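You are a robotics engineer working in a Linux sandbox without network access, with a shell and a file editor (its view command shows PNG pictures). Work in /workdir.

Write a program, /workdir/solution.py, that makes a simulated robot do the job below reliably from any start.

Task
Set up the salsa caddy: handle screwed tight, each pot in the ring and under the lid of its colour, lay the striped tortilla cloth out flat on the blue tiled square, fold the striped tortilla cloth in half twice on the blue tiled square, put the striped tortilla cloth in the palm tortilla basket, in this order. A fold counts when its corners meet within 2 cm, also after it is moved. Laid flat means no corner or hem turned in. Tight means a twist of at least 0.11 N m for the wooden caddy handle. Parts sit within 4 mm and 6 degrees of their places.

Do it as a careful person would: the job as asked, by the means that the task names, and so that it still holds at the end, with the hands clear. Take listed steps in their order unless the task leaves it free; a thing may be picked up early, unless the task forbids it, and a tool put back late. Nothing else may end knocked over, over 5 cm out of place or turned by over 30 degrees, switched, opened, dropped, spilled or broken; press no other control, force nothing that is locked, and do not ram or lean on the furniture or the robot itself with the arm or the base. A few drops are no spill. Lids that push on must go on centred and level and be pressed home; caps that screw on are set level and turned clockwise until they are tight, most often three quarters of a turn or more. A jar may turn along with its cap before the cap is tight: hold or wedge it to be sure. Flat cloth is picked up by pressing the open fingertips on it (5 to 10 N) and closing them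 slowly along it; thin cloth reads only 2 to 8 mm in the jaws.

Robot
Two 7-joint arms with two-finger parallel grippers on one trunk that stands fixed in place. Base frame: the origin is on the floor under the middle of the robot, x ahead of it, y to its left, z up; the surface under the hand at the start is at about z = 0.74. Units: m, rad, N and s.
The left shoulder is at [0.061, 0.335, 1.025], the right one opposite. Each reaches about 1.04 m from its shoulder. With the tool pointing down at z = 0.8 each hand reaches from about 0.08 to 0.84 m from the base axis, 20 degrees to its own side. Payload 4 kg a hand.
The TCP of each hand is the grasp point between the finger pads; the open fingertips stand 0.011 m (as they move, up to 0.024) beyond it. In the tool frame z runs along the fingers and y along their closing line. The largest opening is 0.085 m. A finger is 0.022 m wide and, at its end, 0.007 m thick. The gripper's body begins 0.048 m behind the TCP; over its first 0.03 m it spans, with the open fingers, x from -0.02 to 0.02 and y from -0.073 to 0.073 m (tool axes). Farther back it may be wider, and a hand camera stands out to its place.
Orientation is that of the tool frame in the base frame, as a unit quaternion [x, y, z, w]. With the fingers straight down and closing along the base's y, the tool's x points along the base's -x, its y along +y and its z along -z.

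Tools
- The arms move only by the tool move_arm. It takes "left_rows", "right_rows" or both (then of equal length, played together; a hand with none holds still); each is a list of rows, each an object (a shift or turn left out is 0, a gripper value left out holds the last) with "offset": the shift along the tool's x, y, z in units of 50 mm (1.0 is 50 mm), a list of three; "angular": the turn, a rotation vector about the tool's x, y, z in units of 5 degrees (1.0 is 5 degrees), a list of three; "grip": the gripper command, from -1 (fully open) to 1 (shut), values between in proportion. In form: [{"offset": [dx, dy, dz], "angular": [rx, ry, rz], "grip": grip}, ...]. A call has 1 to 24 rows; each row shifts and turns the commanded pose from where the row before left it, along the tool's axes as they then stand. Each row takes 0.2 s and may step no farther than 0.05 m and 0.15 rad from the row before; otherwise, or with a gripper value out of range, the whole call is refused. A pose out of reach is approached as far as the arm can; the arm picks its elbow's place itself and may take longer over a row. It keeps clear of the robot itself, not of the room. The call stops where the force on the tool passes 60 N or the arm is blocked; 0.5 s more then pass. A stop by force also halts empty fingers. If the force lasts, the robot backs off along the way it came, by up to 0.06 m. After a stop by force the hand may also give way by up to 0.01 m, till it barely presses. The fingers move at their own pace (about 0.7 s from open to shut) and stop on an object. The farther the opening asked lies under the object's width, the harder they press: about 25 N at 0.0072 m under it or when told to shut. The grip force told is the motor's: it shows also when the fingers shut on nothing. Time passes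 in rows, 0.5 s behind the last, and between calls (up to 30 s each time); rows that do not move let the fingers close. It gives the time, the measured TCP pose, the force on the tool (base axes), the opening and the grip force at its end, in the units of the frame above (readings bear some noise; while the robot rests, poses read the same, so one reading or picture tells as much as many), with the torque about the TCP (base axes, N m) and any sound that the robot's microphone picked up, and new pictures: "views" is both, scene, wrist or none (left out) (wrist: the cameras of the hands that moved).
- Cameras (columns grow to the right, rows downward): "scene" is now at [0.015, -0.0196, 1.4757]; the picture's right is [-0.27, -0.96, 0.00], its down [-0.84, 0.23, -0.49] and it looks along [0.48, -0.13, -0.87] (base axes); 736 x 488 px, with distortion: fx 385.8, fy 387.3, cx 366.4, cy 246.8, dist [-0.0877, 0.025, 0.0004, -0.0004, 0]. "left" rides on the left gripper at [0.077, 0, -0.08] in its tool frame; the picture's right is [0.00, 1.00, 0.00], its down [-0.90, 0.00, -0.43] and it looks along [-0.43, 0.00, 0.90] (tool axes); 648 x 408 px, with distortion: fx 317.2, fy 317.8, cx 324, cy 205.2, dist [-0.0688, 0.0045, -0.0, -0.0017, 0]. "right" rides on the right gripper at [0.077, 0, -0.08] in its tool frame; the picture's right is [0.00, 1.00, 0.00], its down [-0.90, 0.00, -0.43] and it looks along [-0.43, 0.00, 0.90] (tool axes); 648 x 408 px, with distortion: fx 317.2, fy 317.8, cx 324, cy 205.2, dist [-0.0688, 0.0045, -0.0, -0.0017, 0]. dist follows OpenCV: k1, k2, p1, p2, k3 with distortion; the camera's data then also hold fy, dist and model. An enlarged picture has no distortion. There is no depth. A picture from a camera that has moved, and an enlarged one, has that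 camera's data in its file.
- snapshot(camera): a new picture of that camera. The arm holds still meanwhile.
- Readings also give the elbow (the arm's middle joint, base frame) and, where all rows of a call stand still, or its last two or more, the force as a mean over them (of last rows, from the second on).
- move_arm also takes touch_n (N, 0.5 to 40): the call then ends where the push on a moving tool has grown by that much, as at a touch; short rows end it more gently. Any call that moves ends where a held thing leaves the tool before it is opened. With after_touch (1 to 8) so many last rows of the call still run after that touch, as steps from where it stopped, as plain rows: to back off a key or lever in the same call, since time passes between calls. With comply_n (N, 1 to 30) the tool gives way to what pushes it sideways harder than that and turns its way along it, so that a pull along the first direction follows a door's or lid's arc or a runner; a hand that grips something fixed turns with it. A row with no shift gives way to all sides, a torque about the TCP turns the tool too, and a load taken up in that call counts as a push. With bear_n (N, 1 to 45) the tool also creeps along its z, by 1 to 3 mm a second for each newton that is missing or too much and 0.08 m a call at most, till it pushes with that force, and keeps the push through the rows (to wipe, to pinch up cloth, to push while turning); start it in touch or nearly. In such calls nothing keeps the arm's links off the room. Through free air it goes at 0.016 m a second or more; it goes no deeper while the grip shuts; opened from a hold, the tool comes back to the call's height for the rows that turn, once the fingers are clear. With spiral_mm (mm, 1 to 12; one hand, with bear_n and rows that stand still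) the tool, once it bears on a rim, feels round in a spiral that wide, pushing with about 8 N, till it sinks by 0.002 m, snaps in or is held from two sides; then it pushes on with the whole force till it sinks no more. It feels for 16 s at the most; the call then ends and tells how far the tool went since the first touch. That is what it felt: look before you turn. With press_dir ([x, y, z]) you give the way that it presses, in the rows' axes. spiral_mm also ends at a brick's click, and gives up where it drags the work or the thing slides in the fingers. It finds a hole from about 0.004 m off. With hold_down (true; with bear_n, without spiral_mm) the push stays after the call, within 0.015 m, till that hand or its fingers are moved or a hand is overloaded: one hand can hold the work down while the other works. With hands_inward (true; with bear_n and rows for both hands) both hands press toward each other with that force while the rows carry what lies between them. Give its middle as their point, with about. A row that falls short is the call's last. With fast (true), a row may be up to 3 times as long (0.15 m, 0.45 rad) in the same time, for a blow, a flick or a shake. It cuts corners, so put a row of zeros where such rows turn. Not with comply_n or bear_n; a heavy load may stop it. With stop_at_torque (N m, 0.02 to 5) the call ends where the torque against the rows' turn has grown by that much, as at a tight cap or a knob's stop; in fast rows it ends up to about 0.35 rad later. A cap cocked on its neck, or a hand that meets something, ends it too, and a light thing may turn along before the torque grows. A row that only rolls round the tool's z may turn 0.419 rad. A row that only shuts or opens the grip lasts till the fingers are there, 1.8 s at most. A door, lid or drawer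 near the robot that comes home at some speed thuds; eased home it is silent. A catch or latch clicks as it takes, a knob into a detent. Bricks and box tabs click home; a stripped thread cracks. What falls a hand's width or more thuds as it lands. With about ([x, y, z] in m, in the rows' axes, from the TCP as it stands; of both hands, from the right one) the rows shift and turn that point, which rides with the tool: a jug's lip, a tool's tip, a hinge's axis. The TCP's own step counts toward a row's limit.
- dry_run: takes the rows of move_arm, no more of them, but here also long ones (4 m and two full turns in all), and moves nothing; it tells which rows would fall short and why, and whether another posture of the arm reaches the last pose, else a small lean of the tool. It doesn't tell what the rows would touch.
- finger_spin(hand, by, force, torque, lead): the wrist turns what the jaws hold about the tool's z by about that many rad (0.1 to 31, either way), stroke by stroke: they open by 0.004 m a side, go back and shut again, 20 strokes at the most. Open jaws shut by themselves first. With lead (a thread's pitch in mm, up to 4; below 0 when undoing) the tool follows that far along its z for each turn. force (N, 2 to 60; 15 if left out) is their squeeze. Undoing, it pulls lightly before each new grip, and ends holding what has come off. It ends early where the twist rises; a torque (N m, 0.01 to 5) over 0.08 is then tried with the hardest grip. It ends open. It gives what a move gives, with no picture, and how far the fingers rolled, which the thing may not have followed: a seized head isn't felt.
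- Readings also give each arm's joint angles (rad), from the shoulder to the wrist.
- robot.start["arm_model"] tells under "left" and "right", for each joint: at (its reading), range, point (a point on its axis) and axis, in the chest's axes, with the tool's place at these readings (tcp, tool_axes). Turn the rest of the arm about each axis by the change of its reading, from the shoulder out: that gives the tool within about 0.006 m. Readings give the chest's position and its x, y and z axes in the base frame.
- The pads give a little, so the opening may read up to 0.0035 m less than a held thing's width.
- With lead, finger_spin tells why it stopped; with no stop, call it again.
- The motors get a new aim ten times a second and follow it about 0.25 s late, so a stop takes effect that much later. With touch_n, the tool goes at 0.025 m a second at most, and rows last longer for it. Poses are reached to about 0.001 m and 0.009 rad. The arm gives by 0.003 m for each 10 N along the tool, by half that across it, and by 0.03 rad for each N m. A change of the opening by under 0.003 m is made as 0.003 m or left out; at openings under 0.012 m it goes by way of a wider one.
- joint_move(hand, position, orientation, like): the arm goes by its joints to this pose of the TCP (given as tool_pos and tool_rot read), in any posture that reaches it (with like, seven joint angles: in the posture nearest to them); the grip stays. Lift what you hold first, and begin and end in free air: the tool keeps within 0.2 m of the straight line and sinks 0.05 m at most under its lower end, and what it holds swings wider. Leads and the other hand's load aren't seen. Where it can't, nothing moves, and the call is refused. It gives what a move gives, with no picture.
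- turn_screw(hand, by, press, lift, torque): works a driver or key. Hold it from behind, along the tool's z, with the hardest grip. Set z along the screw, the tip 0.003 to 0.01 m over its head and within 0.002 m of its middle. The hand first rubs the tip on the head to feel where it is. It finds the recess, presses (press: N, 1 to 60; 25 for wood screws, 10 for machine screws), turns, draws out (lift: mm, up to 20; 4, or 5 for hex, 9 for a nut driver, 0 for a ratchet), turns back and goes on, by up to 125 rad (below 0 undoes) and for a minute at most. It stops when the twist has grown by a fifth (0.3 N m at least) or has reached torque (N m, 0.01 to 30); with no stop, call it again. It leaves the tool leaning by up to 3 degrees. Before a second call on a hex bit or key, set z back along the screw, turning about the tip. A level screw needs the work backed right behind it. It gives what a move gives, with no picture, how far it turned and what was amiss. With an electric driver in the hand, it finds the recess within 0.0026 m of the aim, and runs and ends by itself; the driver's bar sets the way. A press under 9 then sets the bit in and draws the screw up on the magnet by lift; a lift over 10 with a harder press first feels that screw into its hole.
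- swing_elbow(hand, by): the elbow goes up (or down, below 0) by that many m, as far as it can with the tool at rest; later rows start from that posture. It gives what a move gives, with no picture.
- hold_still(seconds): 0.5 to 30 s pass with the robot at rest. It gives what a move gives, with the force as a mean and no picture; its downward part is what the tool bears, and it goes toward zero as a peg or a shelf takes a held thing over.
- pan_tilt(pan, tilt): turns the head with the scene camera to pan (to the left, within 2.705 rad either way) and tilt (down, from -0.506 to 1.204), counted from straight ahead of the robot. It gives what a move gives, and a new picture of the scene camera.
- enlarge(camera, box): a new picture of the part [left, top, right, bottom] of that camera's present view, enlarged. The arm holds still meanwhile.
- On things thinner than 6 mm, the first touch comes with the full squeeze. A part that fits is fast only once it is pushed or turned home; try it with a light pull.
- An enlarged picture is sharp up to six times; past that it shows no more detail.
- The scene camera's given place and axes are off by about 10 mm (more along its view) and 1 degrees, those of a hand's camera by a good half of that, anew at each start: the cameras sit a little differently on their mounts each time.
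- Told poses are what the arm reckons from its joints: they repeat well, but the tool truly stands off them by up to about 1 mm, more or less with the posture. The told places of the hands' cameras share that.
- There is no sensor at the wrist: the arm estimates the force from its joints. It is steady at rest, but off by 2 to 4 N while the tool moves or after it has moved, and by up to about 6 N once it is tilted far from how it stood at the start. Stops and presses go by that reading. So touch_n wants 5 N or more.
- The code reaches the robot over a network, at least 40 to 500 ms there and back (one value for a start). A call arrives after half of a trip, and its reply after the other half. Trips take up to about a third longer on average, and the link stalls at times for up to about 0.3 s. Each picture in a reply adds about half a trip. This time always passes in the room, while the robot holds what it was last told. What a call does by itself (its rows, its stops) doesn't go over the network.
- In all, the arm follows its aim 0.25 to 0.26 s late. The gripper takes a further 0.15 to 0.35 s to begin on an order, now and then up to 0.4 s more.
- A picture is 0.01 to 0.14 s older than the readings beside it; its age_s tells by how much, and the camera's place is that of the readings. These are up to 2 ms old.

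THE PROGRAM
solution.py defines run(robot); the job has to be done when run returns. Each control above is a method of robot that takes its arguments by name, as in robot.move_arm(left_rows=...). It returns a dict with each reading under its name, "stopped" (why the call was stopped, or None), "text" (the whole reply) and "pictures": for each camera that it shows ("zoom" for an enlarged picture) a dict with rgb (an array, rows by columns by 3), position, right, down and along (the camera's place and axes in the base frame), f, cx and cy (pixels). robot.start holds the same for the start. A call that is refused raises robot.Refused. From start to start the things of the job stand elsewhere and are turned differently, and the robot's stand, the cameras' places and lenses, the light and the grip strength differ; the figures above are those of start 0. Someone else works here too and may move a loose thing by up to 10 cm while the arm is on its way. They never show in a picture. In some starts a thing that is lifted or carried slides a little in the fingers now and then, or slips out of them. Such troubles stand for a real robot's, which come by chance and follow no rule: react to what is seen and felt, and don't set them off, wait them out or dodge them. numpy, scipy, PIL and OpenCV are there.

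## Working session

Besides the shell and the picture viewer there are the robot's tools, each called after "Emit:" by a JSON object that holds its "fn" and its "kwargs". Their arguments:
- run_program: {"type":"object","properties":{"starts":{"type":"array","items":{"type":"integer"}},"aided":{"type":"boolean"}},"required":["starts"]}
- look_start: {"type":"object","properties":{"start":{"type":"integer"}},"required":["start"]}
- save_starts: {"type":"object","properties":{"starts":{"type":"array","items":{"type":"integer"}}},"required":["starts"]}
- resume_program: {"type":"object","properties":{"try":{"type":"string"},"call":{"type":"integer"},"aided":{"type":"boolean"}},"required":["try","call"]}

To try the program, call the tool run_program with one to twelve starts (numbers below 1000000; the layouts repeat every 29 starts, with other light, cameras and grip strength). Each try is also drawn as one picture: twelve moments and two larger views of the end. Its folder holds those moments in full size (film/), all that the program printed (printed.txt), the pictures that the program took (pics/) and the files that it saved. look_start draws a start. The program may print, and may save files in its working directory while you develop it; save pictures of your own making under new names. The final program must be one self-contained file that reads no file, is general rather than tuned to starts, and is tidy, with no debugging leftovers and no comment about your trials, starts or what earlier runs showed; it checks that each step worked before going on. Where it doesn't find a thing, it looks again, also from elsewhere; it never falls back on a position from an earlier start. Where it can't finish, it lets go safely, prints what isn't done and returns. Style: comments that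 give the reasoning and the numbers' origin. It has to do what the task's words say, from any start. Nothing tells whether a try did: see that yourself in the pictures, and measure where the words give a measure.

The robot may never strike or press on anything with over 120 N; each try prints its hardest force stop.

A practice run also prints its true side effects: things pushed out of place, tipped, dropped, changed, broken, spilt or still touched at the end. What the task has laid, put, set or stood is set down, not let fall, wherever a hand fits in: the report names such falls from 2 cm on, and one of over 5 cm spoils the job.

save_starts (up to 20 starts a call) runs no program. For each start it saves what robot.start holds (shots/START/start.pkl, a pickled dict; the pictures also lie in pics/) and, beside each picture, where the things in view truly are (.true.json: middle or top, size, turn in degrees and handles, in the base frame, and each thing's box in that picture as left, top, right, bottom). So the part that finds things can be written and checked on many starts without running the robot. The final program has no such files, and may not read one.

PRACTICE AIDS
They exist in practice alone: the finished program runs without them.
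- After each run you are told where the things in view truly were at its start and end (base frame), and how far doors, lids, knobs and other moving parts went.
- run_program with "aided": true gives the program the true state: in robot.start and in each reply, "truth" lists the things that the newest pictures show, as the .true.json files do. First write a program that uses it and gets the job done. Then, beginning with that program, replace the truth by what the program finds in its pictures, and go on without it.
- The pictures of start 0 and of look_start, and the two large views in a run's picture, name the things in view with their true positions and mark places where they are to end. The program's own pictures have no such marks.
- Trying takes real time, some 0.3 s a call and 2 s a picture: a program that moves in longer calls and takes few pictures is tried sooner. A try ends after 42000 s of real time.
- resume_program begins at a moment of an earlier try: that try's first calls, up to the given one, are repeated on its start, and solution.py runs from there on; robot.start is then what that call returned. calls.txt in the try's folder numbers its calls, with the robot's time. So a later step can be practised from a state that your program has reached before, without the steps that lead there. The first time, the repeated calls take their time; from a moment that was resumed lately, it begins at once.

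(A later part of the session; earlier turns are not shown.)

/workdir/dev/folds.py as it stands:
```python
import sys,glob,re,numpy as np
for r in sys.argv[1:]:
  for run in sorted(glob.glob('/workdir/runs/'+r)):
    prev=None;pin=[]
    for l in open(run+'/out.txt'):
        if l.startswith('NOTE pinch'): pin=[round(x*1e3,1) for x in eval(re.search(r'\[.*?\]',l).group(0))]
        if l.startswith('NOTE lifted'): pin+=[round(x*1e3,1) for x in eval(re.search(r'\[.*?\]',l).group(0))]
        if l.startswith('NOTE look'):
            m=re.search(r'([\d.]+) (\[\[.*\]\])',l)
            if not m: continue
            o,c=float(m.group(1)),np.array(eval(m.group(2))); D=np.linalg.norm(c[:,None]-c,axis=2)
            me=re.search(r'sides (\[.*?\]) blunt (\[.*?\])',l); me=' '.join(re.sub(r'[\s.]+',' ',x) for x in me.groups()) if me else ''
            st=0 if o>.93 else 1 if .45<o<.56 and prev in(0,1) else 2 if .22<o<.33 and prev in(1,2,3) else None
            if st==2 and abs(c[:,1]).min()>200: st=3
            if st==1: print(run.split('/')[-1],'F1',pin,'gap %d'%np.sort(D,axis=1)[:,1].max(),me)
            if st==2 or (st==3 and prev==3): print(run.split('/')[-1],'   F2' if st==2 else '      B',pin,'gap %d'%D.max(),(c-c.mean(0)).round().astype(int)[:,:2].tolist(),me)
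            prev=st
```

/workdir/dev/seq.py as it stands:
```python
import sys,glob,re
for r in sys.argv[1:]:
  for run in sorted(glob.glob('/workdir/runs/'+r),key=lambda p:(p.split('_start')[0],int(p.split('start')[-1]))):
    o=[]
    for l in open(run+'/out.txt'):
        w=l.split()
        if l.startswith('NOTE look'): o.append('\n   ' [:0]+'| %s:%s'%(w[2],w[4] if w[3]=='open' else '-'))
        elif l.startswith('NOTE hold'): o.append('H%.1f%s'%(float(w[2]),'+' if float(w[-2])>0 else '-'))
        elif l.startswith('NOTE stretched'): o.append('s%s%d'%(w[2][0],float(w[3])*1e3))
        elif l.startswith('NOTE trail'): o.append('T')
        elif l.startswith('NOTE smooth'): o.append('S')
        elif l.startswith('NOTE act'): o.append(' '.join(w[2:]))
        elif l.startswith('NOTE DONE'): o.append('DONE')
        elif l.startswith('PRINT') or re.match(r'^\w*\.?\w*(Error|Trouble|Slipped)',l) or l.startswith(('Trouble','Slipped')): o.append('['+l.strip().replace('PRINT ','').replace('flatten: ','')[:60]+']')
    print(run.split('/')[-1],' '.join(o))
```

```bash
cd /workdir/dev && python3 seq.py '066*' | cut -c1-600; grep "NOTE inhand" ../runs/066*/out.txt | cut -c1-250; python3 folds.py '066*' | cut -c1-400
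```

```text
066_start87 CADDY@593 | 1:- | 2:0.31 H0.6+ sT160 | 3:0.49 T | 4:0.40 H0.6- [a pinch got no cloth] | 5:0.40 T | 6:0.38 T | 7:0.30 T | 8:0.32 T | 9:0.23 H0.5+ sT208 | 10:0.34 H0.7- sT196 | 11:0.44 H0.8+ sT213 | 12:0.77 H1.4- sT236 | 13:0.96 S0:19 | 14:0.97 | 15:0.50 [do: the corners do not meet after fold 1] | 16:0.50 H1.5+ | 17:0.51 H1.3+ | 18:0.58 H1.2+ | 19:0.97 S2:24 | 20:0.98 | 21:0.51 | 22:0.29 [do: the corners do not meet after fold 2] END 63
066_start88 CADDY@640 | 1:- | 2:0.26 T | 3:0.22 T | 4:0.27 T | 5:0.34 H0.5+ sT179 | 6:0.39 T | 7:0.24 T | 8:0.27 T [the pinch got no cloth] | 9:0.28 T | 10:0.29 H1.2+ T | 11:0.27 T | 12:0.32 T | 13:0.29 H0.6- sT119 | 14:0.45 H0.8+ sT166 | 15:0.48 H0.8+ sT173 | 16:0.51 H0.7- sT118 | 17:0.64 H1.0+ sT187 | 18:0.77 H0.6- sT157 | 19:0.78 H0.9+ sT201 | 20:0.80 H1.0- sT213 | 21:0.80 H1.0+ sT203 | 22:0.86 U3:34 1.5 END 321
066_start90 [place: the white pot is not seen in its place] [place: the green lid is not seen in its place] CADDY@749 | 1:- | 2:0.31 H0.9- sT128 | 3:0.64 H1.1+ sT193 | 4:0.77 H1.5- sT234 | 5:0.86 U0:30 1.4 | 6:0.84 H1.4+ sF253 | 7:0.97 S2:21 | 8:0.97 S1:14 | 9:0.98 | 10:0.50 | 11:0.26 | 12:0.12 | 13:0.25 DONE END 10
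066_start91 CADDY@578 | 1:- | 2:0.32 H0.9- sF254 | 3:0.93 S0:40 | 4:0.97 S2:16 | 5:0.98 | 6:0.49 [do: the corners do not meet after fold 1] | 7:0.49 H1.3+ | 8:0.98 | 9:0.50 | 10:0.27 [do: the corners do not meet after fold 2] | 11:0.27 H0.9- sT102 | 12:0.48 H1.4+ sF250 | 13:0.47 H1.2+ | 14:0.46 H1.2- sF254 | 15:0.43 H1.8+ sT180 | 16:0.69 H1.3+ | 17:0.78 H1.5- | 18:0.99 | 19:0.50 | 20:0.27 | 21:0.08 | 22:0.28 [do: the cloth is not seen folded in the basket] END 77
066_start93 CADDY@660 | 1:- | 2:0.34 T | 3:0.35 H0.7+ [a pinch got no cloth] | 4:0.39 H0.7+ sT234 | 5:0.89 S0:50 | 6:0.88 S2:33 | 7:0.91 S3:14 | 8:0.92 S1:14 | 9:0.94 H1.5+ | 10:0.98 S1:14 | 11:0.99 | 12:0.50 | 13:0.26 [do: the corners do not meet after fold 2] | 14:0.26 H0.8+ sT105 | 15:0.22 T | 16:0.33 H0.7+ sT214 | 17:0.84 H1.4+ sT237 | 18:0.92 S2:39 | 19:0.94 S1:29 | 20:0.96 H1.5- | 21:0.98 | 22:0.50 END 50
066_start97 [place: stopped in row 6 (right hand): the held thing left th] CADDY@705 | 1:- | 2:0.24 H0.5- sT199 | 3:0.45 H0.6+ sT175 | 4:0.75 H1.4- sF253 | 5:0.92 S0:41 | 6:0.94 S2:28x S1:16 | 7:0.95 S3:16 | 8:0.97 H1.5+ | 9:0.97 | 10:0.50 | 11:0.26 | 12:0.11 | 13:0.26 DONE END 15
066_start98 CADDY@566 | 1:- | 2:0.26 H0.5- sT109 | 3:0.38 H0.6+ [a pinch got no cloth] | 4:0.39 H0.8+ sT237 | 5:0.77 H1.2- sF250 | 6:0.93 S0:40 | 7:0.94 S1:22 | 8:0.95 S2:19 | 9:0.95 U1:17 0.0 | 10:0.95 S3:14 | 11:0.96 U3:10 0.0 | 12:0.95 H1.5+ | 13:0.97 S1:30 | 14:0.98 S2:23 | 15:0.97 U2:19 0.0 | 16:0.97 H1.4+ | 17:0.98 S0:29 | 18:0.95 S1:21 | 19:0.96 U1:19 0.0 | 20:0.96 H1.4+ | 21:0.97 S0:26 | 22:0.95 S1:22 END 419
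066_start99 [place: the white lid did not go into its seat] [place: the red lid is no longer where it was seen] CADDY@770 | 1:- | 2:0.32 H0.8+ sT218 | 3:0.60 H1.1+ sF252 | 4:0.91 S2:39 | 5:0.97 S0:23 | 6:0.98 | 7:0.50 | 8:0.26 | 9:- | 10:0.26 DONE END 5
066_start100 CADDY@619 | 1:- | 2:0.33 H0.8- sT153 | 3:0.56 H1.4+ sT236 | 4:0.93 S0:39 | 5:0.97 S2:17 | 6:0.98 | 7:0.50 | 8:0.26 | 9:- | 10:0.26 DONE END 8
066_start106 CADDY@633 | 1:0.02 | 2:0.30 T | 3:0.42 T | 4:0.29 H0.6- sT226 | 5:0.35 H1.1+ sT138 | 6:0.37 T | 7:0.32 H1.0+ sT161 | 8:0.48 H1.0- sT195 | 9:0.47 H1.2+ | 10:0.44 H1.4+ sT211 | 11:0.44 H1.0+ | 12:0.67 H1.2- [a pinch got no cloth] | 13:0.67 H1.3+ | 14:0.62 H1.2- sT226 | 15:0.93 S0:45 | 16:0.90 U1:41 0.0 | 17:0.91 U3:18 1.6 | 18:0.77 H1.5+ sT236 | 19:0.84 H1.2+ sF252 | 20:0.72 H1.4- | 21:0.79 H1.6+ | 22:0.97 S0:27 END 407
066_start108 CADDY@670 | 1:- | 2:0.30 H0.5- sT159 | 3:0.57 H1.1+ sT225 | 4:0.91 S0:32 | 5:0.96 S2:26 | 6:0.96 H1.5- | 7:0.89 S2:44 | 8:0.97 S3:19 | 9:0.97 U3:12 0.0 | 10:0.97 H1.5+ | 11:0.94 S2:39 | 12:0.96 S1:16 | 13:0.97 U2:11 0.0 | 14:0.98 H1.6+ | 15:0.98 S2:17 | 16:0.97 U3:10 0.0 | 17:0.97 H1.6+ | 18:0.97 S1:19 | 19:0.98 S2:15 | 20:0.98 U2:10 0.0 | 21:0.98 H1.4+ | 22:0.98 S1:15 END 419
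066_start110 CADDY@637 | 1:- | 2:0.32 H0.5+ T | 3:0.37 T | 4:0.30 H0.7- sT105 | 5:0.61 H1.4+ | 6:0.72 H1.5- | 7:0.82 H1.5+ | 8:0.92 S0:36x S2:18 | 9:0.96 H1.5+ | 10:0.96 S1:27 | 11:0.98 | 12:0.50 | 13:0.30 [do: the corners do not meet after fold 2] | 14:0.29 H0.5- sT135 | 15:0.26 H0.8+ sT118 | 16:0.54 H1.3+ sF252 | 17:0.75 H1.2+ sT235 | 18:0.90 U2:26 0.0 | 19:0.90 S0:42 | 20:0.91 S3:38 | 21:0.96 S1:28 | 22:0.96 S2:25 END 415
../runs/066_start100/out.txt:NOTE inhand hang gap 25 [[11, 8, -4, -14], [3, -2, -1, 0], [5, -2, -3, 0]]
../runs/066_start100/out.txt:NOTE inhand V1 gap 21 [[14, -4, -6, -5], [6, -3, -1, -1], [2, -2, 0, 1]]
../runs/066_start100/out.txt:NOTE inhand V2 gap 12 [[8, -2, -3, -3], [3, -2, 0, -1], [-1, -1, 0, 2]]
../runs/066_start100/out.txt:NOTE inhand V3 gap 12 [[8, -2, -3, -4], [2, -2, 1, 0], [-1, -1, 0, 2]]
../runs/066_start100/out.txt:NOTE inhand V4 gap 14 [[10, -2, -3, -5], [2, -2, 1, 0], [-1, -1, 0, 2]]
../runs/066_start100/out.txt:NOTE inhand hang gap 20 [[10, 4, -4, -10], [1, 0, 1, -2], [2, -1, -2, 0]]
../runs/066_start100/out.txt:NOTE inhand V0 gap 12 [[9, -2, -3, -4], [2, -1, 1, -1], [-1, -1, 0, 2]]
../runs/066_start110/out.txt:NOTE inhand hang gap 83 [[8, -20, -9, 21], [37, 28, -35, -30], [20, 18, -18, -20]]
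../runs/066_start110/out.txt:NOTE inhand V1 gap 115 [[29, -1, -1, -27], [57, 25, -52, -30], [-6, -5, 18, -6]]
../runs/066_start110/out.txt:NOTE inhand V2 gap 110 [[18, 3, -30, 10], [55, 36, -44, -48], [-4, -2, 8, -4]]
../runs/066_start110/out.txt:NOTE inhand V3 gap 110 [[24, 1, -27, 2], [51, 37, -44, -44], [-6, -4, 17, -6]]
../runs/066_start110/out.txt:NOTE inhand V4 gap 112 [[22, 1, -30, 6], [53, 43, -45, -51], [-5, -3, 13, -3]]
../runs/066_start110/out.txt:NOTE inhand hang gap 101 [[-1, -16, -9, 26], [47, 45, -49, -43], [11, 8, -22, 4]]
../runs/066_start110/out.txt:NOTE inhand V0 gap 114 [[23, 2, -30, 6], [54, 43, -46, -52], [-5, -3, 12, -3]]
../runs/066_start87/out.txt:NOTE inhand hang gap 89 [[4, 3, -3, -5], [-42, -7, 25, 25], [-17, -9, -13, 40]]
../runs/066_start87/out.txt:NOTE inhand V4 gap 75 [[-11, -7, -16, 34], [-40, -7, 26, 21], [-1, 2, -2, -1]]
../runs/066_start87/out.txt:NOTE inhand V0 gap 69 [[-11, -8, -15, 33], [-36, -6, 26, 17], [-1, 2, -2, 0]]
../runs/066_start87/out.txt:NOTE inhand V1 gap 66 [[-11, -8, -15, 34], [-33, -7, 25, 16], [0, 2, -2, 0]]
../runs/066_start87/out.txt:NOTE inhand V2 gap 74 [[-16, -9, -12, 37], [-35, -7, 26, 17], [0, 1, -2, 0]]
../runs/066_start87/out.txt:NOTE inhand hang gap 69 [[5, 4, -3, -6], [-29, -14, 23, 20], [-10, -14, -16, 38]]
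../runs/066_start87/out.txt:NOTE inhand V3 gap 64 [[-7, -15, -14, 36], [-29, -15, 24, 19], [0, 1, 0, 0]]
../runs/066_start90/out.txt:NOTE inhand hang gap 25 [[10, 7, -3, -15], [3, -1, 0, -2], [1, -1, -3, 2]]
../runs/066_start90/out.txt:NOTE inhand V2 gap 11 [[7, -2, -4, -2], [3, -4, 1, 0], [-3, -2, 1, 2]]
../runs/066_start90/out.txt:NOTE inhand V3 gap 11 [[7, 0, -4, -3], [1, -2, 2, -1], [-2, 0, 1, 2]]
../runs/066_start90/out.txt:NOTE inhand V4 gap 12 [[8, 0, -4, -3], [1, -2, 2, 0], [-2, 0, 1, 2]]
../runs/066_start90/out.txt:NOTE inhand V0 gap 12 [[8, 0, -4, -3], [2, -2, 1, -2], [-3, 0, 1, 2]]
../runs/066_start90/out.txt:NOTE inhand hang gap 24 [[10, 7, -3, -14], [1, 1, 0, -3], [1, 0, -3, 3]]
../runs/066_start90/out.txt:NOTE inhand V1 gap 12 [[8, -1, -4, -3], [3, -2, 0, -2], [-3, 0, 1, 2]]
../runs/066_start91/out.txt:NOTE inhand hang gap 36 [[-11, 21, 2, -12], [0, 5, 0, -6], [2, 9, -6, -3]]
../runs/066_start91/out.txt:NOTE inhand V3 gap 25 [[-7, 17, -5, -6], [-1, 7, -2, -4], [2, -1, 0, 0]]
../runs/066_start91/out.txt:NOTE inhand V4 gap 31 [[-9, 20, -4, -6], [-3, 8, -2, -4], [3, -1, 0, 0]]
../runs/066_start91/out.txt:NOTE inhand V0 gap 27 [[-8, 17, -4, -5], [-2, 5, 0, -4], [3, -1, 0, -1]]
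../runs/066_start91/out.txt:NOTE inhand V1 gap 29 [[-9, 19, -4, -6], [-2, 5, 1, -3], [3, -1, 0, 0]]
../runs/066_start91/out.txt:NOTE inhand hang gap 24 [[-10, 14, 2, -6], [0, -3, 3, -1], [1, 8, -5, -3]]
../runs/066_start91/out.txt:NOTE inhand V2 gap 25 [[-6, 17, -4, -6], [-1, 5, -1, -4], [2, -1, 0, 0]]
../runs/066_start91/out.txt:NOTE inhand hang gap 51 [[7, 29, -21, -15], [0, 4, 1, -5], [-5, 11, -1, -3]]
../runs/066_start91/out.txt:NOTE inhand V1 gap 29 [[-2, 18, -9, -7], [-1, 8, -3, -5], [-1, 0, 1, -1]]
../runs/066_start91/out.txt:NOTE inhand V2 gap 23 [[-3, 15, -7, -5], [0, 6, -2, -4], [-1, 0, 0, 0]]
../runs/066_start91/out.txt:NOTE inhand V3 gap 26 [[-2, 16, -9, -6], [0, 7, -3, -5], [-1, 0, 0, -1]]
../runs/066_start91/out.txt:NOTE inhand V4 gap 27 [[-3, 16, -10, -2], [1, 5, -3, -3], [-1, 0, 0, 0]]
../runs/066_start91/out.txt:NOTE inhand hang gap 40 [[6, 21, -18, -9], [1, 1, 2, -4], [-7, 8, -1, -1]]
../runs/066_start91/out.txt:NOTE inhand V0 gap 27 [[-2, 15, -11, -2], [2, 5, -3, -3], [-1, 0, -1, 0]]
../runs/066_start93/out.txt:NOTE inhand hang gap 31 [[0, 11, 2, -12], [-4, 7, 4, -7], [-6, 6, 9, -11]]
../runs/066_start93/out.txt:NOTE inhand V3 gap 22 [[-6, 11, 1, -7], [-7, 7, 4, -5], [0, 0, 0, 2]]
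../runs/066_start93/out.txt:NOTE inhand V4 gap 19 [[-6, 10, 4, -7], [-6, 5, 6, -5], [0, 0, 0, 2]]
../runs/066_start93/out.txt:NOTE inhand V0 gap 19 [[-7, 10, 5, -8], [-6, 4, 6, -5], [0, 0, 0, 2]]
../runs/066_start93/out.txt:NOTE inhand V1 gap 19 [[-7, 9, 5, -8], [-6, 4, 6, -5], [0, 0, 0, 2]]
../runs/066_start93/out.txt:NOTE inhand hang gap 27 [[-1, 5, 4, -8], [-5, 4, 8, -6], [-9, 5, 11, -9]]
../runs/066_start93/out.txt:NOTE inhand V2 gap 21 [[-9, 8, 8, -8], [-6, 3, 7, -5], [-1, -1, -1, 2]]
../runs/066_start93/out.txt:NOTE inhand hang gap 37 [[-17, -9, 11, 15], [-1, -7, 4, 4], [-6, -6, -3, 15]]
../runs/066_start93/out.txt:NOTE inhand V4 gap 40 [[-12, -14, 2, 24], [-5, -9, 5, 8], [4, -1, -1, -1]]
../runs/066_start93/out.txt:NOTE inhand V0 gap 49 [[-18, -13, -1, 31], [-1, -3, 10, -5], [4, -1, -1, -1]]
../runs/066_start93/out.txt:NOTE inhand V1 gap 49 [[-18, -13, -1, 31], [-2, -3, 9, -5], [4, -1, -1, -1]]
../runs/066_start93/out.txt:NOTE inhand V2 gap 43 [[-9, -15, -4, 28], [3, -4, 8, -6], [3, -1, -1, -1]]
../runs/066_start93/out.txt:NOTE inhand hang gap 45 [[-20, -2, 8, 14], [4, -3, 8, -8], [-6, -8, -8, 21]]
../runs/066_start93/out.txt:NOTE inhand V3 gap 49 [[-16, -16, -1, 33], [-1, -4, 9, -5], [2, -1, -1, -1]]
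../runs/066_start97/out.txt:NOTE inhand hang gap 43 [[-3, -22, 21, 4], [2, -1, 2, -3], [-5, 5, 4, -4]]
../runs/066_start97/out.txt:NOTE inhand V4 gap 16 [[-5, 1, 9, -4], [2, 0, 4, -6], [-3, 9, -4, -4]]
../runs/066_start97/out.txt:NOTE inhand V0 gap 15 [[-5, 1, 7, -4], [1, -1, 3, -4], [-3, 10, -4, -4]]
../runs/066_start97/out.txt:NOTE inhand V1 gap 15 [[-4, 0, 7, -3], [1, -1, 3, -3], [-2, 10, -4, -4]]
../runs/066_start97/out.txt:NOTE inhand V2 gap 15 [[-4, 2, 5, -3], [1, -2, 4, -2], [-2, 10, -4, -3]]
../runs/066_start97/out.txt:NOTE inhand hang gap 30 [[1, -18, 12, 4], [0, -3, 3, 0], [-5, 6, 2, -3]]
../runs/066_start97/out.txt:NOTE inhand V3 gap 16 [[-6, 0, 7, -1], [0, -1, 3, -3], [-3, 10, -4, -4]]
../runs/066_start99/out.txt:NOTE inhand hang gap 18 [[6, 3, 2, -10], [-5, -1, 1, 4], [2, -1, -4, 4]]
../runs/066_start99/out.txt:NOTE inhand V4 gap 13 [[8, -3, -5, -1], [-1, -5, 3, 4], [-1, -1, 0, 2]]
../runs/066_start99/out.txt:NOTE inhand V0 gap 12 [[7, -2, -5, 1], [-1, -4, 3, 2], [-2, -1, -1, 2]]
../runs/066_start99/out.txt:NOTE inhand V1 gap 12 [[7, -3, -5, 0], [-1, -4, 3, 2], [-2, -1, -1, 2]]
../runs/066_start99/out.txt:NOTE inhand V2 gap 9 [[5, -2, -4, 2], [-1, -3, 2, 3], [-2, -1, -1, 2]]
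../runs/066_start99/out.txt:NOTE inhand hang gap 20 [[6, 3, 1, -10], [-7, 0, 3, 4], [0, 0, -4, 6]]
../runs/066_start99/out.txt:NOTE inhand V3 gap 12 [[5, 0, -4, -1], [-4, -2, 4, 3], [-1, 0, 1, 2]]
066_start100 F1 [2.1, 2.1, 2.1, 2.1] gap 6 [294 145 294 147 ] [4 4 5 1 ]
066_start100    F2 [2.7, 3.6, 2.7, 3.6, 2.7, 3.6, 2.7, 3.6, 2.7, 3.6, 2.7, 3.6] gap 13 [[9, 2], [-2, -1], [-3, 1], [-4, -1]] [153 149 152 147 ] [4 4 7 3 ]
066_start100       B [4.8, 2.3, 4.4, 2.3] gap 8 [[4, 3], [0, 1], [-2, -1], [-2, -2]] [148 150 147 147 ] [1 4 2 4 ]
066_start110 F1 [2.0, 2.0, 2.0, 2.0] gap 5 [297 145 293 145 ] [5 4 4 1 ]
066_start110    F2 [2.0, 2.3, 2.0, 2.3, 2.0, 2.3, 2.0, 2.3, 2.0, 2.3, 2.0, 2.3] gap 114 [[22, 54], [1, 43], [-30, -46], [6, -52]] [149 187 178 140 ] [ 6 10 38 2 ]
066_start110    F2 [2.0, 2.3, 2.0, 2.3, 2.0, 2.3, 2.0, 2.3, 2.0, 2.3, 2.0, 2.3] gap 114 [[22, 54], [1, 43], [-30, -46], [6, -52]] [149 186 178 141 ] [ 6 9 37 2 ]
066_start110    F2 [2.0, 3.5, 2.0, 3.5] gap 156 [[54, -21], [-66, 79], [7, 1], [6, -59]] [161 163 140 159 ] [ 2 9 21 24 ]
066_start87 F1 [2.0, 2.0, 2.0, 2.0] gap 24 [301 147 294 143 ] [15 2 5 4 ]
066_start87 F1 [2.0, 2.0, 2.0, 2.0] gap 24 [301 147 294 143 ] [15 2 5 5 ]
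066_start87 F1 [2.0, 3.6, 2.0, 3.2] gap 203 [176 276 124 306 ] [ 6 33 1 14 ]
066_start87 F1 [2.0, 2.0, 2.0, 2.0] gap 42 [299 146 304 145 ] [10 3 7 6 ]
066_start87    F2 [2.0, 6.0, 2.0, 2.0, 2.0, 2.0, 2.0, 2.0, 2.0, 2.0, 2.0, 2.0] gap 63 [[-6, -29], [-14, -15], [-12, 23], [34, 20]] [153 182 167 148 ] [11 4 42 8 ]
066_start90 F1 [2.2, 2.2, 2.2, 2.2] gap 5 [295 143 294 146 ] [2 4 4 0 ]
066_start90    F2 [3.2, 3.2, 3.2, 3.2, 3.2, 3.2, 3.2, 3.2, 2.9, 3.2, 2.9, 3.2] gap 13 [[8, 2], [-1, -2], [-5, 0], [-3, -2]] [151 150 155 148 ] [6 4 5 5 ]
066_start90       B [3.6, 2.5, 3.2, 2.5] gap 9 [[5, -2], [-1, -1], [-2, 3], [-2, 0]] [146 146 145 145 ] [ 1 1 14 3 ]
066_start91 F1 [1.9, 2.4, 1.9, 1.9] gap 23 [305 138 297 148 ] [ 3 18 1 6 ]
066_start91 F1 [1.9, 2.4, 1.9, 1.9] gap 23 [305 139 297 148 ] [ 3 18 1 6 ]
066_start91 F1 [1.9, 1.9, 1.9, 1.9] gap 7 [295 147 296 143 ] [4 5 4 2 ]
066_start91    F2 [2.9, 2.9, 2.4, 2.9, 2.4, 2.9, 2.4, 2.9, 2.4, 2.9, 2.4, 2.9] gap 25 [[-6, 0], [18, 4], [-4, 0], [-6, -4]] [160 147 156 148 ] [5 3 5 3 ]
066_start91    F2 [2.9, 2.9, 2.4, 2.9, 2.4, 2.9, 2.4, 2.9, 2.4, 2.9, 2.4, 2.9] gap 25 [[-6, 0], [18, 4], [-4, 0], [-6, -4]] [160 147 156 148 ] [5 3 6 2 ]
066_start91 F1 [1.9, 1.9, 1.9, 1.9] gap 10 [295 147 295 145 ] [5 4 5 1 ]
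066_start91    F2 [2.9, 3.2, 2.9, 2.9, 2.9, 2.9, 2.9, 2.9, 2.9, 2.9, 2.9, 2.9] gap 27 [[-2, 2], [15, 5], [-11, -3], [-2, -3]] [155 156 153 143 ] [ 3 10 5 4 ]
066_start91       B [3.6, 4.3, 1.9, 4.0] gap 77 [[-19, -27], [17, 32], [11, 31], [-10, -37]] [180 166 149 141 ] [ 4 39 9 2 ]
066_start93 F1 [2.0, 2.0, 2.0, 2.0] gap 15 [296 146 294 146 ] [3 2 4 3 ]
066_start93    F2 [2.4, 2.8, 2.0, 2.8, 2.0, 2.8, 2.4, 2.8, 2.4, 2.8, 2.4, 2.8] gap 20 [[-8, -6], [8, 4], [8, 8], [-8, -6]] [158 154 148 146 ] [ 4 16 4 3 ]
066_start93    F2 [2.4, 2.8, 2.0, 2.8, 2.0, 2.8, 2.4, 2.8, 2.4, 2.8, 2.4, 2.8] gap 20 [[-8, -6], [8, 4], [8, 8], [-8, -6]] [158 153 148 146 ] [ 4 15 4 3 ]
066_start93    F2 [6.0, 4.0, 3.6, 3.2] gap 200 [[15, 50], [-82, -124], [40, 31], [28, 44]] [124 153 130 155 ] [18 1 9 9 ]
066_start93 F1 [2.0, 2.0, 2.0, 2.0] gap 12 [296 147 294 145 ] [4 4 4 1 ]
066_start97 F1 [2.0, 2.0, 2.0, 2.0] gap 13 [294 144 298 146 ] [3 5 3 2 ]
066_start97    F2 [2.8, 3.6, 2.8, 3.2, 2.8, 3.2, 2.8, 3.2, 2.8, 3.2, 2.8, 3.2] gap 18 [[-7, 0], [-1, -1], [11, 3], [-2, -3]] [154 146 152 145 ] [3 4 4 4 ]
066_start97       B [3.6, 2.4, 3.2, 2.4] gap 15 [[-2, 2], [2, -2], [0, 0], [0, 0]] [148 149 149 148 ] [2 3 2 2 ]
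066_start99 F1 [1.9, 1.9, 1.9, 1.9] gap 5 [297 144 291 144 ] [5 4 3 4 ]
066_start99    F2 [3.4, 2.7, 3.4, 2.3, 3.4, 2.3, 3.4, 2.3, 3.4, 2.3, 3.4, 2.3] gap 12 [[6, -4], [0, -2], [-4, 4], [-2, 3]] [153 146 153 144 ] [2 3 5 4 ]
066_start99       B [4.6, 3.0, 4.2, 2.7] gap 5 [[2, -1], [1, 1], [-2, 2], [-1, -2]] [149 149 149 149 ] [1 2 2 3 ]
```

```bash
cd /workdir/dev && cat src/50_sheet.py src/55_grip.py
```

```text
# ---------------------------------------------------------------- seeing the cloth

CLOTH = 0.295               # side of the cloth, measured as it lies flat
BASKET = 0.21               # outer side of the basket, whose corners are rounded by 0.03
BASKET_HEIGHT = 0.04


def fabric(rgb):
    """Masks of what has the cloth's colours, and of its magenta stripes alone. Ratios of the
    colours are used, since shadows leave them much as they are."""
    red, green, blue = np.log(np.moveaxis(cv2.GaussianBlur(rgb, (0, 0), 0.8), -1, 0) + 0.02)
    warmth, pink = red - blue, (red + blue) / 2 - green     # warmth: tiles under -0.2, cloth 0.15, wood 0.58
    striped = (pink > 0.08) & (warmth > 0.12) & (blue > green - 0.05) & (blue - green > 0.6 * pink - 0.15)
    return striped | ((warmth > -0.06) & (warmth < 0.35) & (np.abs(pink) < 0.1)), striped & (pink > 0.35)


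def fabric_on_weave(rgb):
    """The same in the basket, which tints the cloth; its weave has only a third as much blue as red."""
    stripes = fabric(rgb)[1]
    return grown(stripes, 1) | (rgb[..., 2] > 0.5 * rgb[..., 0] + 0.02), stripes


def ramp(value, bad, good):
    """A mark that goes from 0 at `bad` to 1 at `good`."""
    return np.clip((value - bad) / (good - bad), 0, 1)


class Block:
    """Something that stands on the table: a box with rounded corners, or a cylinder.
    Of a hollow one only the wall is in the way."""

    def __init__(self, frame, width, radius, height, hollow=False):
        self.frame, self.radius, self.height, self.hollow = frame, radius, height, hollow
        self.straight = width / 2 - radius

    def outside(self, points):
        """How far points lie outside its outline; below 0 within."""
        past = np.abs(self.frame.local(points)) - self.straight
        return np.linalg.norm(np.maximum(past, 0), axis=-1) + np.minimum(past.max(axis=-1), 0) - self.radius

    def clearance(self, balls):
        """The least gap to any of the balls (x, y, z, radius)."""
        beside = np.abs(self.outside(balls)) if self.hollow else np.maximum(self.outside(balls), 0)
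        return np.min(np.hypot(beside, np.maximum(balls[:, 2] - TABLE - self.height, 0)) - balls[:, 3])

    def silhouette(self, view, chart, height):
        """1 where it covers a chart that is drawn at that height."""
        rim = self.frame.world(np.sign(OUTWARD) * self.straight + OUTWARD * self.radius)
        rays = np.concatenate([above(rim, 0.005), above(rim, self.height)]) - view.pos
        points = view.pos + rays * (TABLE + height - view.pos[2]) / rays[:, 2:]
        hull = cv2.convexHull(np.int32(chart.index(points)[:, ::-1] * 16))
        return cv2.fillConvexPoly(np.zeros(chart.xy.shape[:2], np.float32), hull, 1, shift=4)


def basket_at(frame):
    return Block(frame, BASKET, 0.03, BASKET_HEIGHT, hollow=True)


def find_basket(view, near):
    """The basket within 0.13 m of `near`: its opening, as a step up in yellow, is matched at every turn."""
    chart, small = (Chart(Frame(near), (-half, half), (-half, half), 0.002) for half in (0.289, 0.159))
    red, green, blue = np.log(np.moveaxis(cv2.GaussianBlur(view.draw(chart, BASKET_HEIGHT)[0], (0, 0), 1), -1, 0) + 0.01)
    yellow = np.clip(2 * green - red - blue, 0.12, 0.45)        # wood 0.1 to 0.25, the weave 0.3 and more
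    found = []
    for yaw in np.radians(np.arange(-44, 46, 2)):
        basket = basket_at(Frame(near, yaw))
        # The outer walls count for neither side, since they take on the colour of what they face.
        within, around = (area * (1 - cv2.GaussianBlur(area, (0, 0), 4)) for area in
                          (np.float32(basket.outside(small.xy) < -0.004), 1 - basket.silhouette(view, small, BASKET_HEIGHT)))
        _, best, _, place = cv2.minMaxLoc(cv2.matchTemplate(yellow, within / within.sum() - around / around.sum(), cv2.TM_CCORR))
        found.append((best, Frame(chart.point(place[::-1]) - small.origin, yaw)))
    contrast, frame = max(found, key=lambda entry: entry[0])
    note("basket", contrast, frame.centre, frame.yaw)
    return basket_at(frame) if contrast > 0.08 else None


def find_board(view, square):
    """The purple prep board right of the square, in a list that is empty if it is not seen."""
    chart = Chart(square, (-0.22, 0.1), (-0.5, -0.1), 0.002)
    rgb, seen = view.draw(chart, BOARD)
    red, green, blue = np.moveaxis(cv2.GaussianBlur(rgb, (0, 0), 1), -1, 0)
    purple = main_blob(opened(seen & (np.minimum(red, blue) > 1.07 * green), 6))
    return [Block(*bounding_box(chart.xy[purple]), 0, BOARD)] if purple.any() else []


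def find_stripes(view, chart, height):
    """Points of the largest cluster of the cloth's stripes. Nothing else in the room is magenta,
    whereas the floor beyond the table's edge has much the cloth's hue."""
    rgb, seen = view.draw(chart, height)
    stripes = opened(fabric(rgb)[1] & seen, 1)
    points = chart.xy[stripes & main_blob(grown(stripes, round(0.04 / chart.cell)), stripes)]
    return points if len(points) * chart.cell ** 2 > 3e-4 else None


class Tip:
    """A corner of the cloth's outline, with the directions of the two edges that leave it."""

    def __init__(self, sheet, index):
        self.index, self.point = index, sheet.along(index)
        self.edges = unit([sheet.along(index + 45 * way) - sheet.along(index + 6 * way) for way in (1, -1)])
        self.inward = unit(self.edges.sum(axis=0))
        self.angle = np.arccos(np.clip(self.edges[0] @ self.edges[1], -1, 1))
        # A true corner of the cloth is square, and has one stripe, which runs along one of its edges.
        # That stripe is 11 mm wide, and begins 18 mm from one hem and 30 mm from the opposite one.
        steps = np.arange(0.006, 0.056, 0.002)
        patch = self.point + steps[:, None, None] * self.edges[0] + steps[:, None] * self.edges[1]
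        stripes = sheet.chart.read(sheet.stripes, patch)
        band = (steps > 0.013) & (steps < 0.047)
        match = max(ndimage.maximum_filter1d(side[band], 5, axis=0).mean(axis=1).max() - 4 * side[~band].mean()
                    for side in (stripes, stripes.T))
        self.true = ramp(match, 0.4, 0.9) * ramp(abs(self.angle - np.pi / 2), 0.65, 0.25)


class Sheet:
    """The cloth as one view shows it on a chart. What the `hidden` blocks cover is left out,
    since the caddy's stone and its white pot have the cloth's hue."""

    def __init__(self, view, chart, hidden=(), height=0.003, masks=fabric):
        self.chart = chart
        rgb, seen = view.draw(chart, height)
        for block in hidden:
            seen &= block.silhouette(view, chart, height) == 0
        mask, stripes = masks(rgb)
        mask = main_blob(opened(closed(mask & seen, 1), round(0.004 / chart.cell)), stripes)
        self.mask = ndimage.binary_fill_holes(mask)
        self.stripes = stripes & self.mask
        if self.stripes.sum() * chart.cell ** 2 < 2e-4:
            raise Trouble("the cloth was not seen")
        self.open = self.mask.sum() * (chart.cell / CLOTH) ** 2     # the share of it that lies open
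        self.centre = chart.xy[self.mask].mean(axis=0)
        self.depth = ndimage.distance_transform_edt(self.mask) * chart.cell
        edge = ndimage.gaussian_filter1d(chart.point(outline(self.mask)), 1.5, axis=0, mode="wrap")
        length = np.concatenate([[0], np.cumsum(np.linalg.norm(np.diff(edge, axis=0), axis=1))])
        self.edge = np.stack([np.interp(np.arange(0, length[-1], 0.001), length, values) for values in edge.T], axis=1)

    def along(self, millimetres):
        """Points of the outline, which runs anticlockwise."""
        return self.edge[millimetres % len(self.edge)]

    def tips(self):
        ahead, behind = (np.roll(self.edge, shift, axis=0) - self.edge for shift in (-25, 25))
        angle = np.angle((behind @ [1, 1j]) / (ahead @ [1, 1j])) % (2 * np.pi)
        sharpest = (angle == ndimage.minimum_filter1d(angle, 45, mode="wrap")) & (angle < 2.65)
        return [Tip(self, index) for index in np.flatnonzero(sharpest)]

    def hem(self):
        """How much each point of the outline looks like a hem: stripes run along a hem or square
        to it, while a chance fold cuts them at any angle. Angles times four make the two alike."""
        down, across = np.gradient(cv2.GaussianBlur(np.float32(self.stripes), (0, 0), 1.5))
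        slope = (down + 1j * across) * np.exp(1j * self.chart.frame.yaw) * (self.depth > 0.006)
        grain, weight = (ndimage.gaussian_filter(layer, 0.015 / self.chart.cell)
                         for layer in (slope ** 4, np.abs(slope) ** 4))
        grain /= weight + 1e-7
        tangent = unit(np.roll(self.edge, -12, axis=0) - np.roll(self.edge, 12, axis=0)) @ [1, 1j]
        rows, cols = np.round(self.chart.index(self.edge)).astype(int).T
        return np.real(grain[rows, cols] / tangent ** 4)

    def corners(self):
        """Where straight lines fitted to four sides meet: far left, near left, near right, far right."""
        frame, size = bounding_box(self.edge, self.chart.frame.yaw)
        local = frame.local(self.edge)
        side = np.argmin(np.hstack([size / 2 - local, size / 2 + local]), axis=1)
        lines = []
        for number in range(4):
            dx, dy, x, y = cv2.fitLine(np.float32(self.edge[side == number] * 1000), cv2.DIST_L1, 0, 0.01, 0.001)[:, 0]
            lines.append(np.cross([x / 1000, y / 1000, 1], [dx, dy, 0]))
        meets = np.cross(lines, np.roll(lines, -1, axis=0))
        return meets[:, :2] / (meets[:, 2:] + 1e-9)

    @property
    def sides(self):
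        """Lengths of the left, near, right and far side."""
        return np.linalg.norm(self.corners - np.roll(self.corners, -1, axis=0), axis=1)

    def ends(self):
        """The points of the outline that lie nearest to the corners."""
        return self.edge[np.linalg.norm(self.corners[:, None] - self.edge, axis=-1).argmin(axis=1)]

    @property
    def blunt(self):
        """How far the outline stays short of each corner: 0.004 at a whole one, more at one turned in."""
        return np.linalg.norm(self.corners - self.ends, axis=1)

    def pinch_place(self, near, along):
        """The place nearest to `near` at which jaws that close across `along` stand well within the
        outline. A hem that gets into the jaws is squeezed into a lasting curl."""
        cells = self.chart.xy[self.mask & (np.linalg.norm(self.chart.xy - near, axis=-1) < 0.075)]
        margins = Frame((0, 0), heading(along)).world([(x, y) for x in (-0.011, 0.011) for y in (-0.03, 0.03)]
                                                      + [(-0.021, 0), (0.021, 0)])
        outside = (1 - self.chart.read(self.mask, cells[:, None] + margins)).sum(axis=1)
        return cells[np.argmin(np.linalg.norm(cells - near, axis=1) + 0.02 * outside)]

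    def handholds(self):
        """Pairs of places to hang the cloth up by, each with a mark and the direction in which the
        rest of the cloth lies. Best is a whole hem with its two corners. Hung by part of a hem, the
        cloth comes down with the next hem in the open, and two corners are neighbours two times in three."""
        for first, second in itertools.permutations(self.tips, 2):
            length = (second.index - first.index) % len(self.edge)
            chord = dist(first.point, second.point)
            if not 0.115 < chord < 1.1 * CLOTH:
                continue
            hem = ramp(np.roll(self.hem, -first.index)[12:length - 12].mean(), 0.0, 0.75)
            hem *= ramp(chord * 1000 / length, 0.8, 0.94)
            mark = hem * min(chord / CLOTH, 1) + 0.25 * (first.true + second.true)
            along = second.point - first.point
            if mark > 0.3:
                places = [self.pinch_place(tip.point, along) for tip in (first, second)]
                yield mark, places, toward(heading(along) + np.pi / 2) if hem > 0.3 else unit(self.centre - np.mean(places, axis=0))


# ---------------------------------------------------------------- holding the cloth

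PINCH = 0.04                # opening from which flat cloth buckles up surely, in a ridge 2 cm high
HELD = 0.0009               # shut jaws read 0, or 0.0015 and more with cloth in them
# A hand as balls (x, y, z, radius) in its tool frame, measured in pictures: fingers and their
# links, the camera and its bracket, the box opposite to that, the body and the wrist.
HAND_SHAPE = np.array([(0, 0.02, 0.008, 0.014), (0, -0.02, 0.008, 0.014), (0, 0.035, -0.025, 0.018),
                       (0, -0.035, -0.025, 0.018), (0, 0.045, -0.06, 0.025), (0, -0.045, -0.06, 0.025),
                       (0.08, 0, -0.088, 0.024), (0.06, 0, -0.125, 0.025), (-0.042, 0, -0.085, 0.026),
                       (0, 0, -0.1, 0.045), (0, 0, -0.16, 0.05), (0, 0, -0.23, 0.06), (0, 0, -0.31, 0.07)])


def hand_balls(pose):
    return np.column_stack([pose[0] + HAND_SHAPE[:, :3] @ pose[1].T, HAND_SHAPE[:, 3]])


def tips_at(hand, xy, height, yaw, lean=(0, 0, 0)):
    """The pose that has the fingertips at this place; on the table, level with each other if it can be."""
    arguments = hand, above(xy, height), pointing_down(yaw, lean), (0, 0, fingertips(PINCH / 2))
    pose = within_reach(*arguments, level_jaws=height < 0.03 and abs(arguments[2][2, 1]) < 0.01)
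    return pose if pose[1][2, 2] < -np.cos(0.62) else within_reach(*arguments)


def room(hand, pose, blocks):
    """The hand's gap to the blocks. A lean that lifts a fingertip off the table counts as no room."""
    gap = min(block.clearance(hand_balls(pose)) for block in blocks)
    return min(gap, 0.2 - abs(pose[1][2, 1])) if (pose[0] + fingertips(0) * pose[1][:, 2])[2] < TABLE + 0.0075 else gap


def press(rig, hands, force=7):
    """Bear on the table with the fingertips; the push takes a second or two to build up."""
    for _ in range(5):
        rig.move(Leg(dict.fromkeys(hands), rows=4), bear_n=force)
        if min(rig.force(hand)[2] for hand in hands) > force - 2:
            return


def level_with(rig, poses):
    """The poses, at the height at which the hands now bear on the table."""
    return {hand: (np.append(pos[:2], rig.pos(hand)[2]), rot) for hand, (pos, rot) in poses.items()}


def pinch(rig, goals, force=7):
    """Press on the cloth and close slowly along it, while the hands slide to their goals.
    Returns whether every hand has got some of it."""
    hands = list(goals)
    press(rig, hands, force)
    goals = level_with(rig, goals)
    for _ in range(3):
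        width = max(rig.opening(hand) for hand in hands)
        try:
            rig.move(Leg(goals, opening=(width, 0), rows=width / 0.0041 + 0.1), Leg(dict.fromkeys(hands), rows=2),
                     bear_n=force)
            break
        except Slipped:     # a heap that gives way between the fingers is reported so too
            pass
    note("pinch", [rig.opening(hand) for hand in hands], [rig.state[hand + "_finger_force"] for hand in hands])
    return min(rig.opening(hand) for hand in hands) > HELD


def check_hold(rig, hands):
    if min(rig.opening(hand) for hand in hands) < HELD:
        raise Slipped("the cloth slipped out of the fingers")


def station(left, right, height=0.004):
    """Where two hands stand together: x and y of their middle, the direction that has the left hand
    on its left, their distance, the height of their fingertips, and how far they lean ahead."""
    return np.array([*(left + right) / 2, wrap(heading(left - right) - np.pi / 2), dist(left, right), height, 0])


def altered(place, span=None, height=None):
    return np.array([*place[:3], place[3] if span is None else span, place[4] if height is None else height, place[5]])


def stations(frame, span, path):
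    """The stations of a path that is given as (x in the frame, height) or (x, height, lean)."""
    return [np.array([*frame.world((x, 0)), frame.yaw, span, height, sum(lean)]) for x, height, *lean in path]


class Pair:
    """Both hands moving as one, their jaws closing across the line between them. Each has its
    camera on the outside or (flipped) on the inside, as suits the stations on its `route` best."""

    def __init__(self, rig, blocks, route):
        self.rig, self.blocks, self.place = rig, blocks, route[0]
        options = []
        for self.flips in itertools.product((0, np.pi), repeat=2):
            gaps, poses = zip(*map(self.stand, route))
            turns = np.unwrap([[wrist_turn(hand, pos, yaw_and_lean(rot)[0]) for hand, (pos, rot) in both.items()]
                               for both in poses], axis=0)
            options.append((min(*gaps, 0.05 * (3.15 - np.abs(turns).max())) - 1e-4 * sum(self.flips), self.flips))
        self.margin, self.flips = max(options)

    def stand(self, place):
        """The least gap and the hands' poses at a station. The hands lean about their closing
        lines, no more than keeps them 0.015 m off each other and off what stands about."""
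        frame, leans = Frame(place[:2], place[2]), np.arange(-0.35, 0.36, 0.05)
        yaws = place[2] + np.add(self.flips, (-np.pi / 2, np.pi / 2))
        poses = [[tips_at(hand, frame.world((0, SIDE[hand] * place[3] / 2)), place[4], yaw,
                          lean * pointing_down(yaw)[:, 1] + place[5] * np.append(frame.axes[1], 0))
                  for lean in leans] for hand, yaw in zip(HANDS, yaws)]
        left, right = (np.array([hand_balls(pose) for pose in side]) for side in poses)
        left, right = left[:, None, :, None], right[None, :, None, :]
        between = (np.linalg.norm(left[..., :3] - right[..., :3], axis=-1) - left[..., 3] - right[..., 3]).min(axis=(2, 3))
        free = np.minimum.outer(*([room(hand, pose, self.blocks) for pose in side] for hand, side in zip(HANDS, poses)))
        gaps, slant = np.minimum(np.minimum(between, free), 0.015), np.add.outer(leans ** 2, leans ** 2)
        best = np.unravel_index(np.argmax(gaps - 0.04 * slant), gaps.shape)
        return gaps[best] - 0.01 * slant[best], {hand: side[number] for hand, side, number in zip(HANDS, poses, best)}

    def glide(self, route, speed=0.13, opening=None, **options):
        legs = []
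        for place in route:
            steps = np.linspace(self.place, place, 2 + int(abs(place[2] - self.place[2]) / 0.24))[1:]
            legs += [Leg(self.stand(step)[1], speed if self.place[4] > 0.055 else speed / 2, opening) for step in steps]
            self.place = place
        return self.rig.move(*legs, **options)

    def come_down(self, opening=PINCH):
        """The hands turn while they are well apart, and above the caddy's handle (0.142 m)."""
        note("pair", self.place, self.flips, self.margin)
        if self.margin < 0:
            raise Trouble("there is no room for the hands at the cloth")
        self.glide([altered(self.place, max(self.place[3], 0.26), 0.19), altered(self.place, height=0.16),
                    altered(self.place, height=0.026), self.place], 0.2, opening)

    def lift(self, height, then):
        self.glide([altered(self.place, height=height), then])
        self.rig.move(Leg(dict.fromkeys(HANDS), rows=3))        # lets the cloth stop swinging
        note("lifted", [self.rig.opening(hand) for hand in HANDS])
        check_hold(self.rig, HANDS)

    def pinch(self, place, force=7):
        self.place = place
        return pinch(self.rig, self.stand(place)[1], force)

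    def slide(self, place, force=6, **jaws):
        """Move with the fingertips pressed on: they grip the cloth better than the table does."""
        press(self.rig, HANDS, force)
        self.place = place
        self.rig.move(Leg(level_with(self.rig, self.stand(place)[1]), 0.04, **jaws), bear_n=force)

    def let_go(self, opening):
        self.rig.move(Leg(dict.fromkeys(HANDS), opening=opening, rows=4))
        self.leave()

    def leave(self):
        """The jaws open on the way up, so that no crease stays wedged between them."""
        for place, opening in ((altered(self.place, height=0.025), None), (altered(self.place, height=0.16), PINCH),
                               (altered(self.place, max(self.place[3], 0.26), 0.2), None)):
            try:
                self.glide([place], 0.2, opening)
            except Slipped:     # open fingers that come off the cloth can be reported so too
                self.glide([place], 0.2, opening)
```

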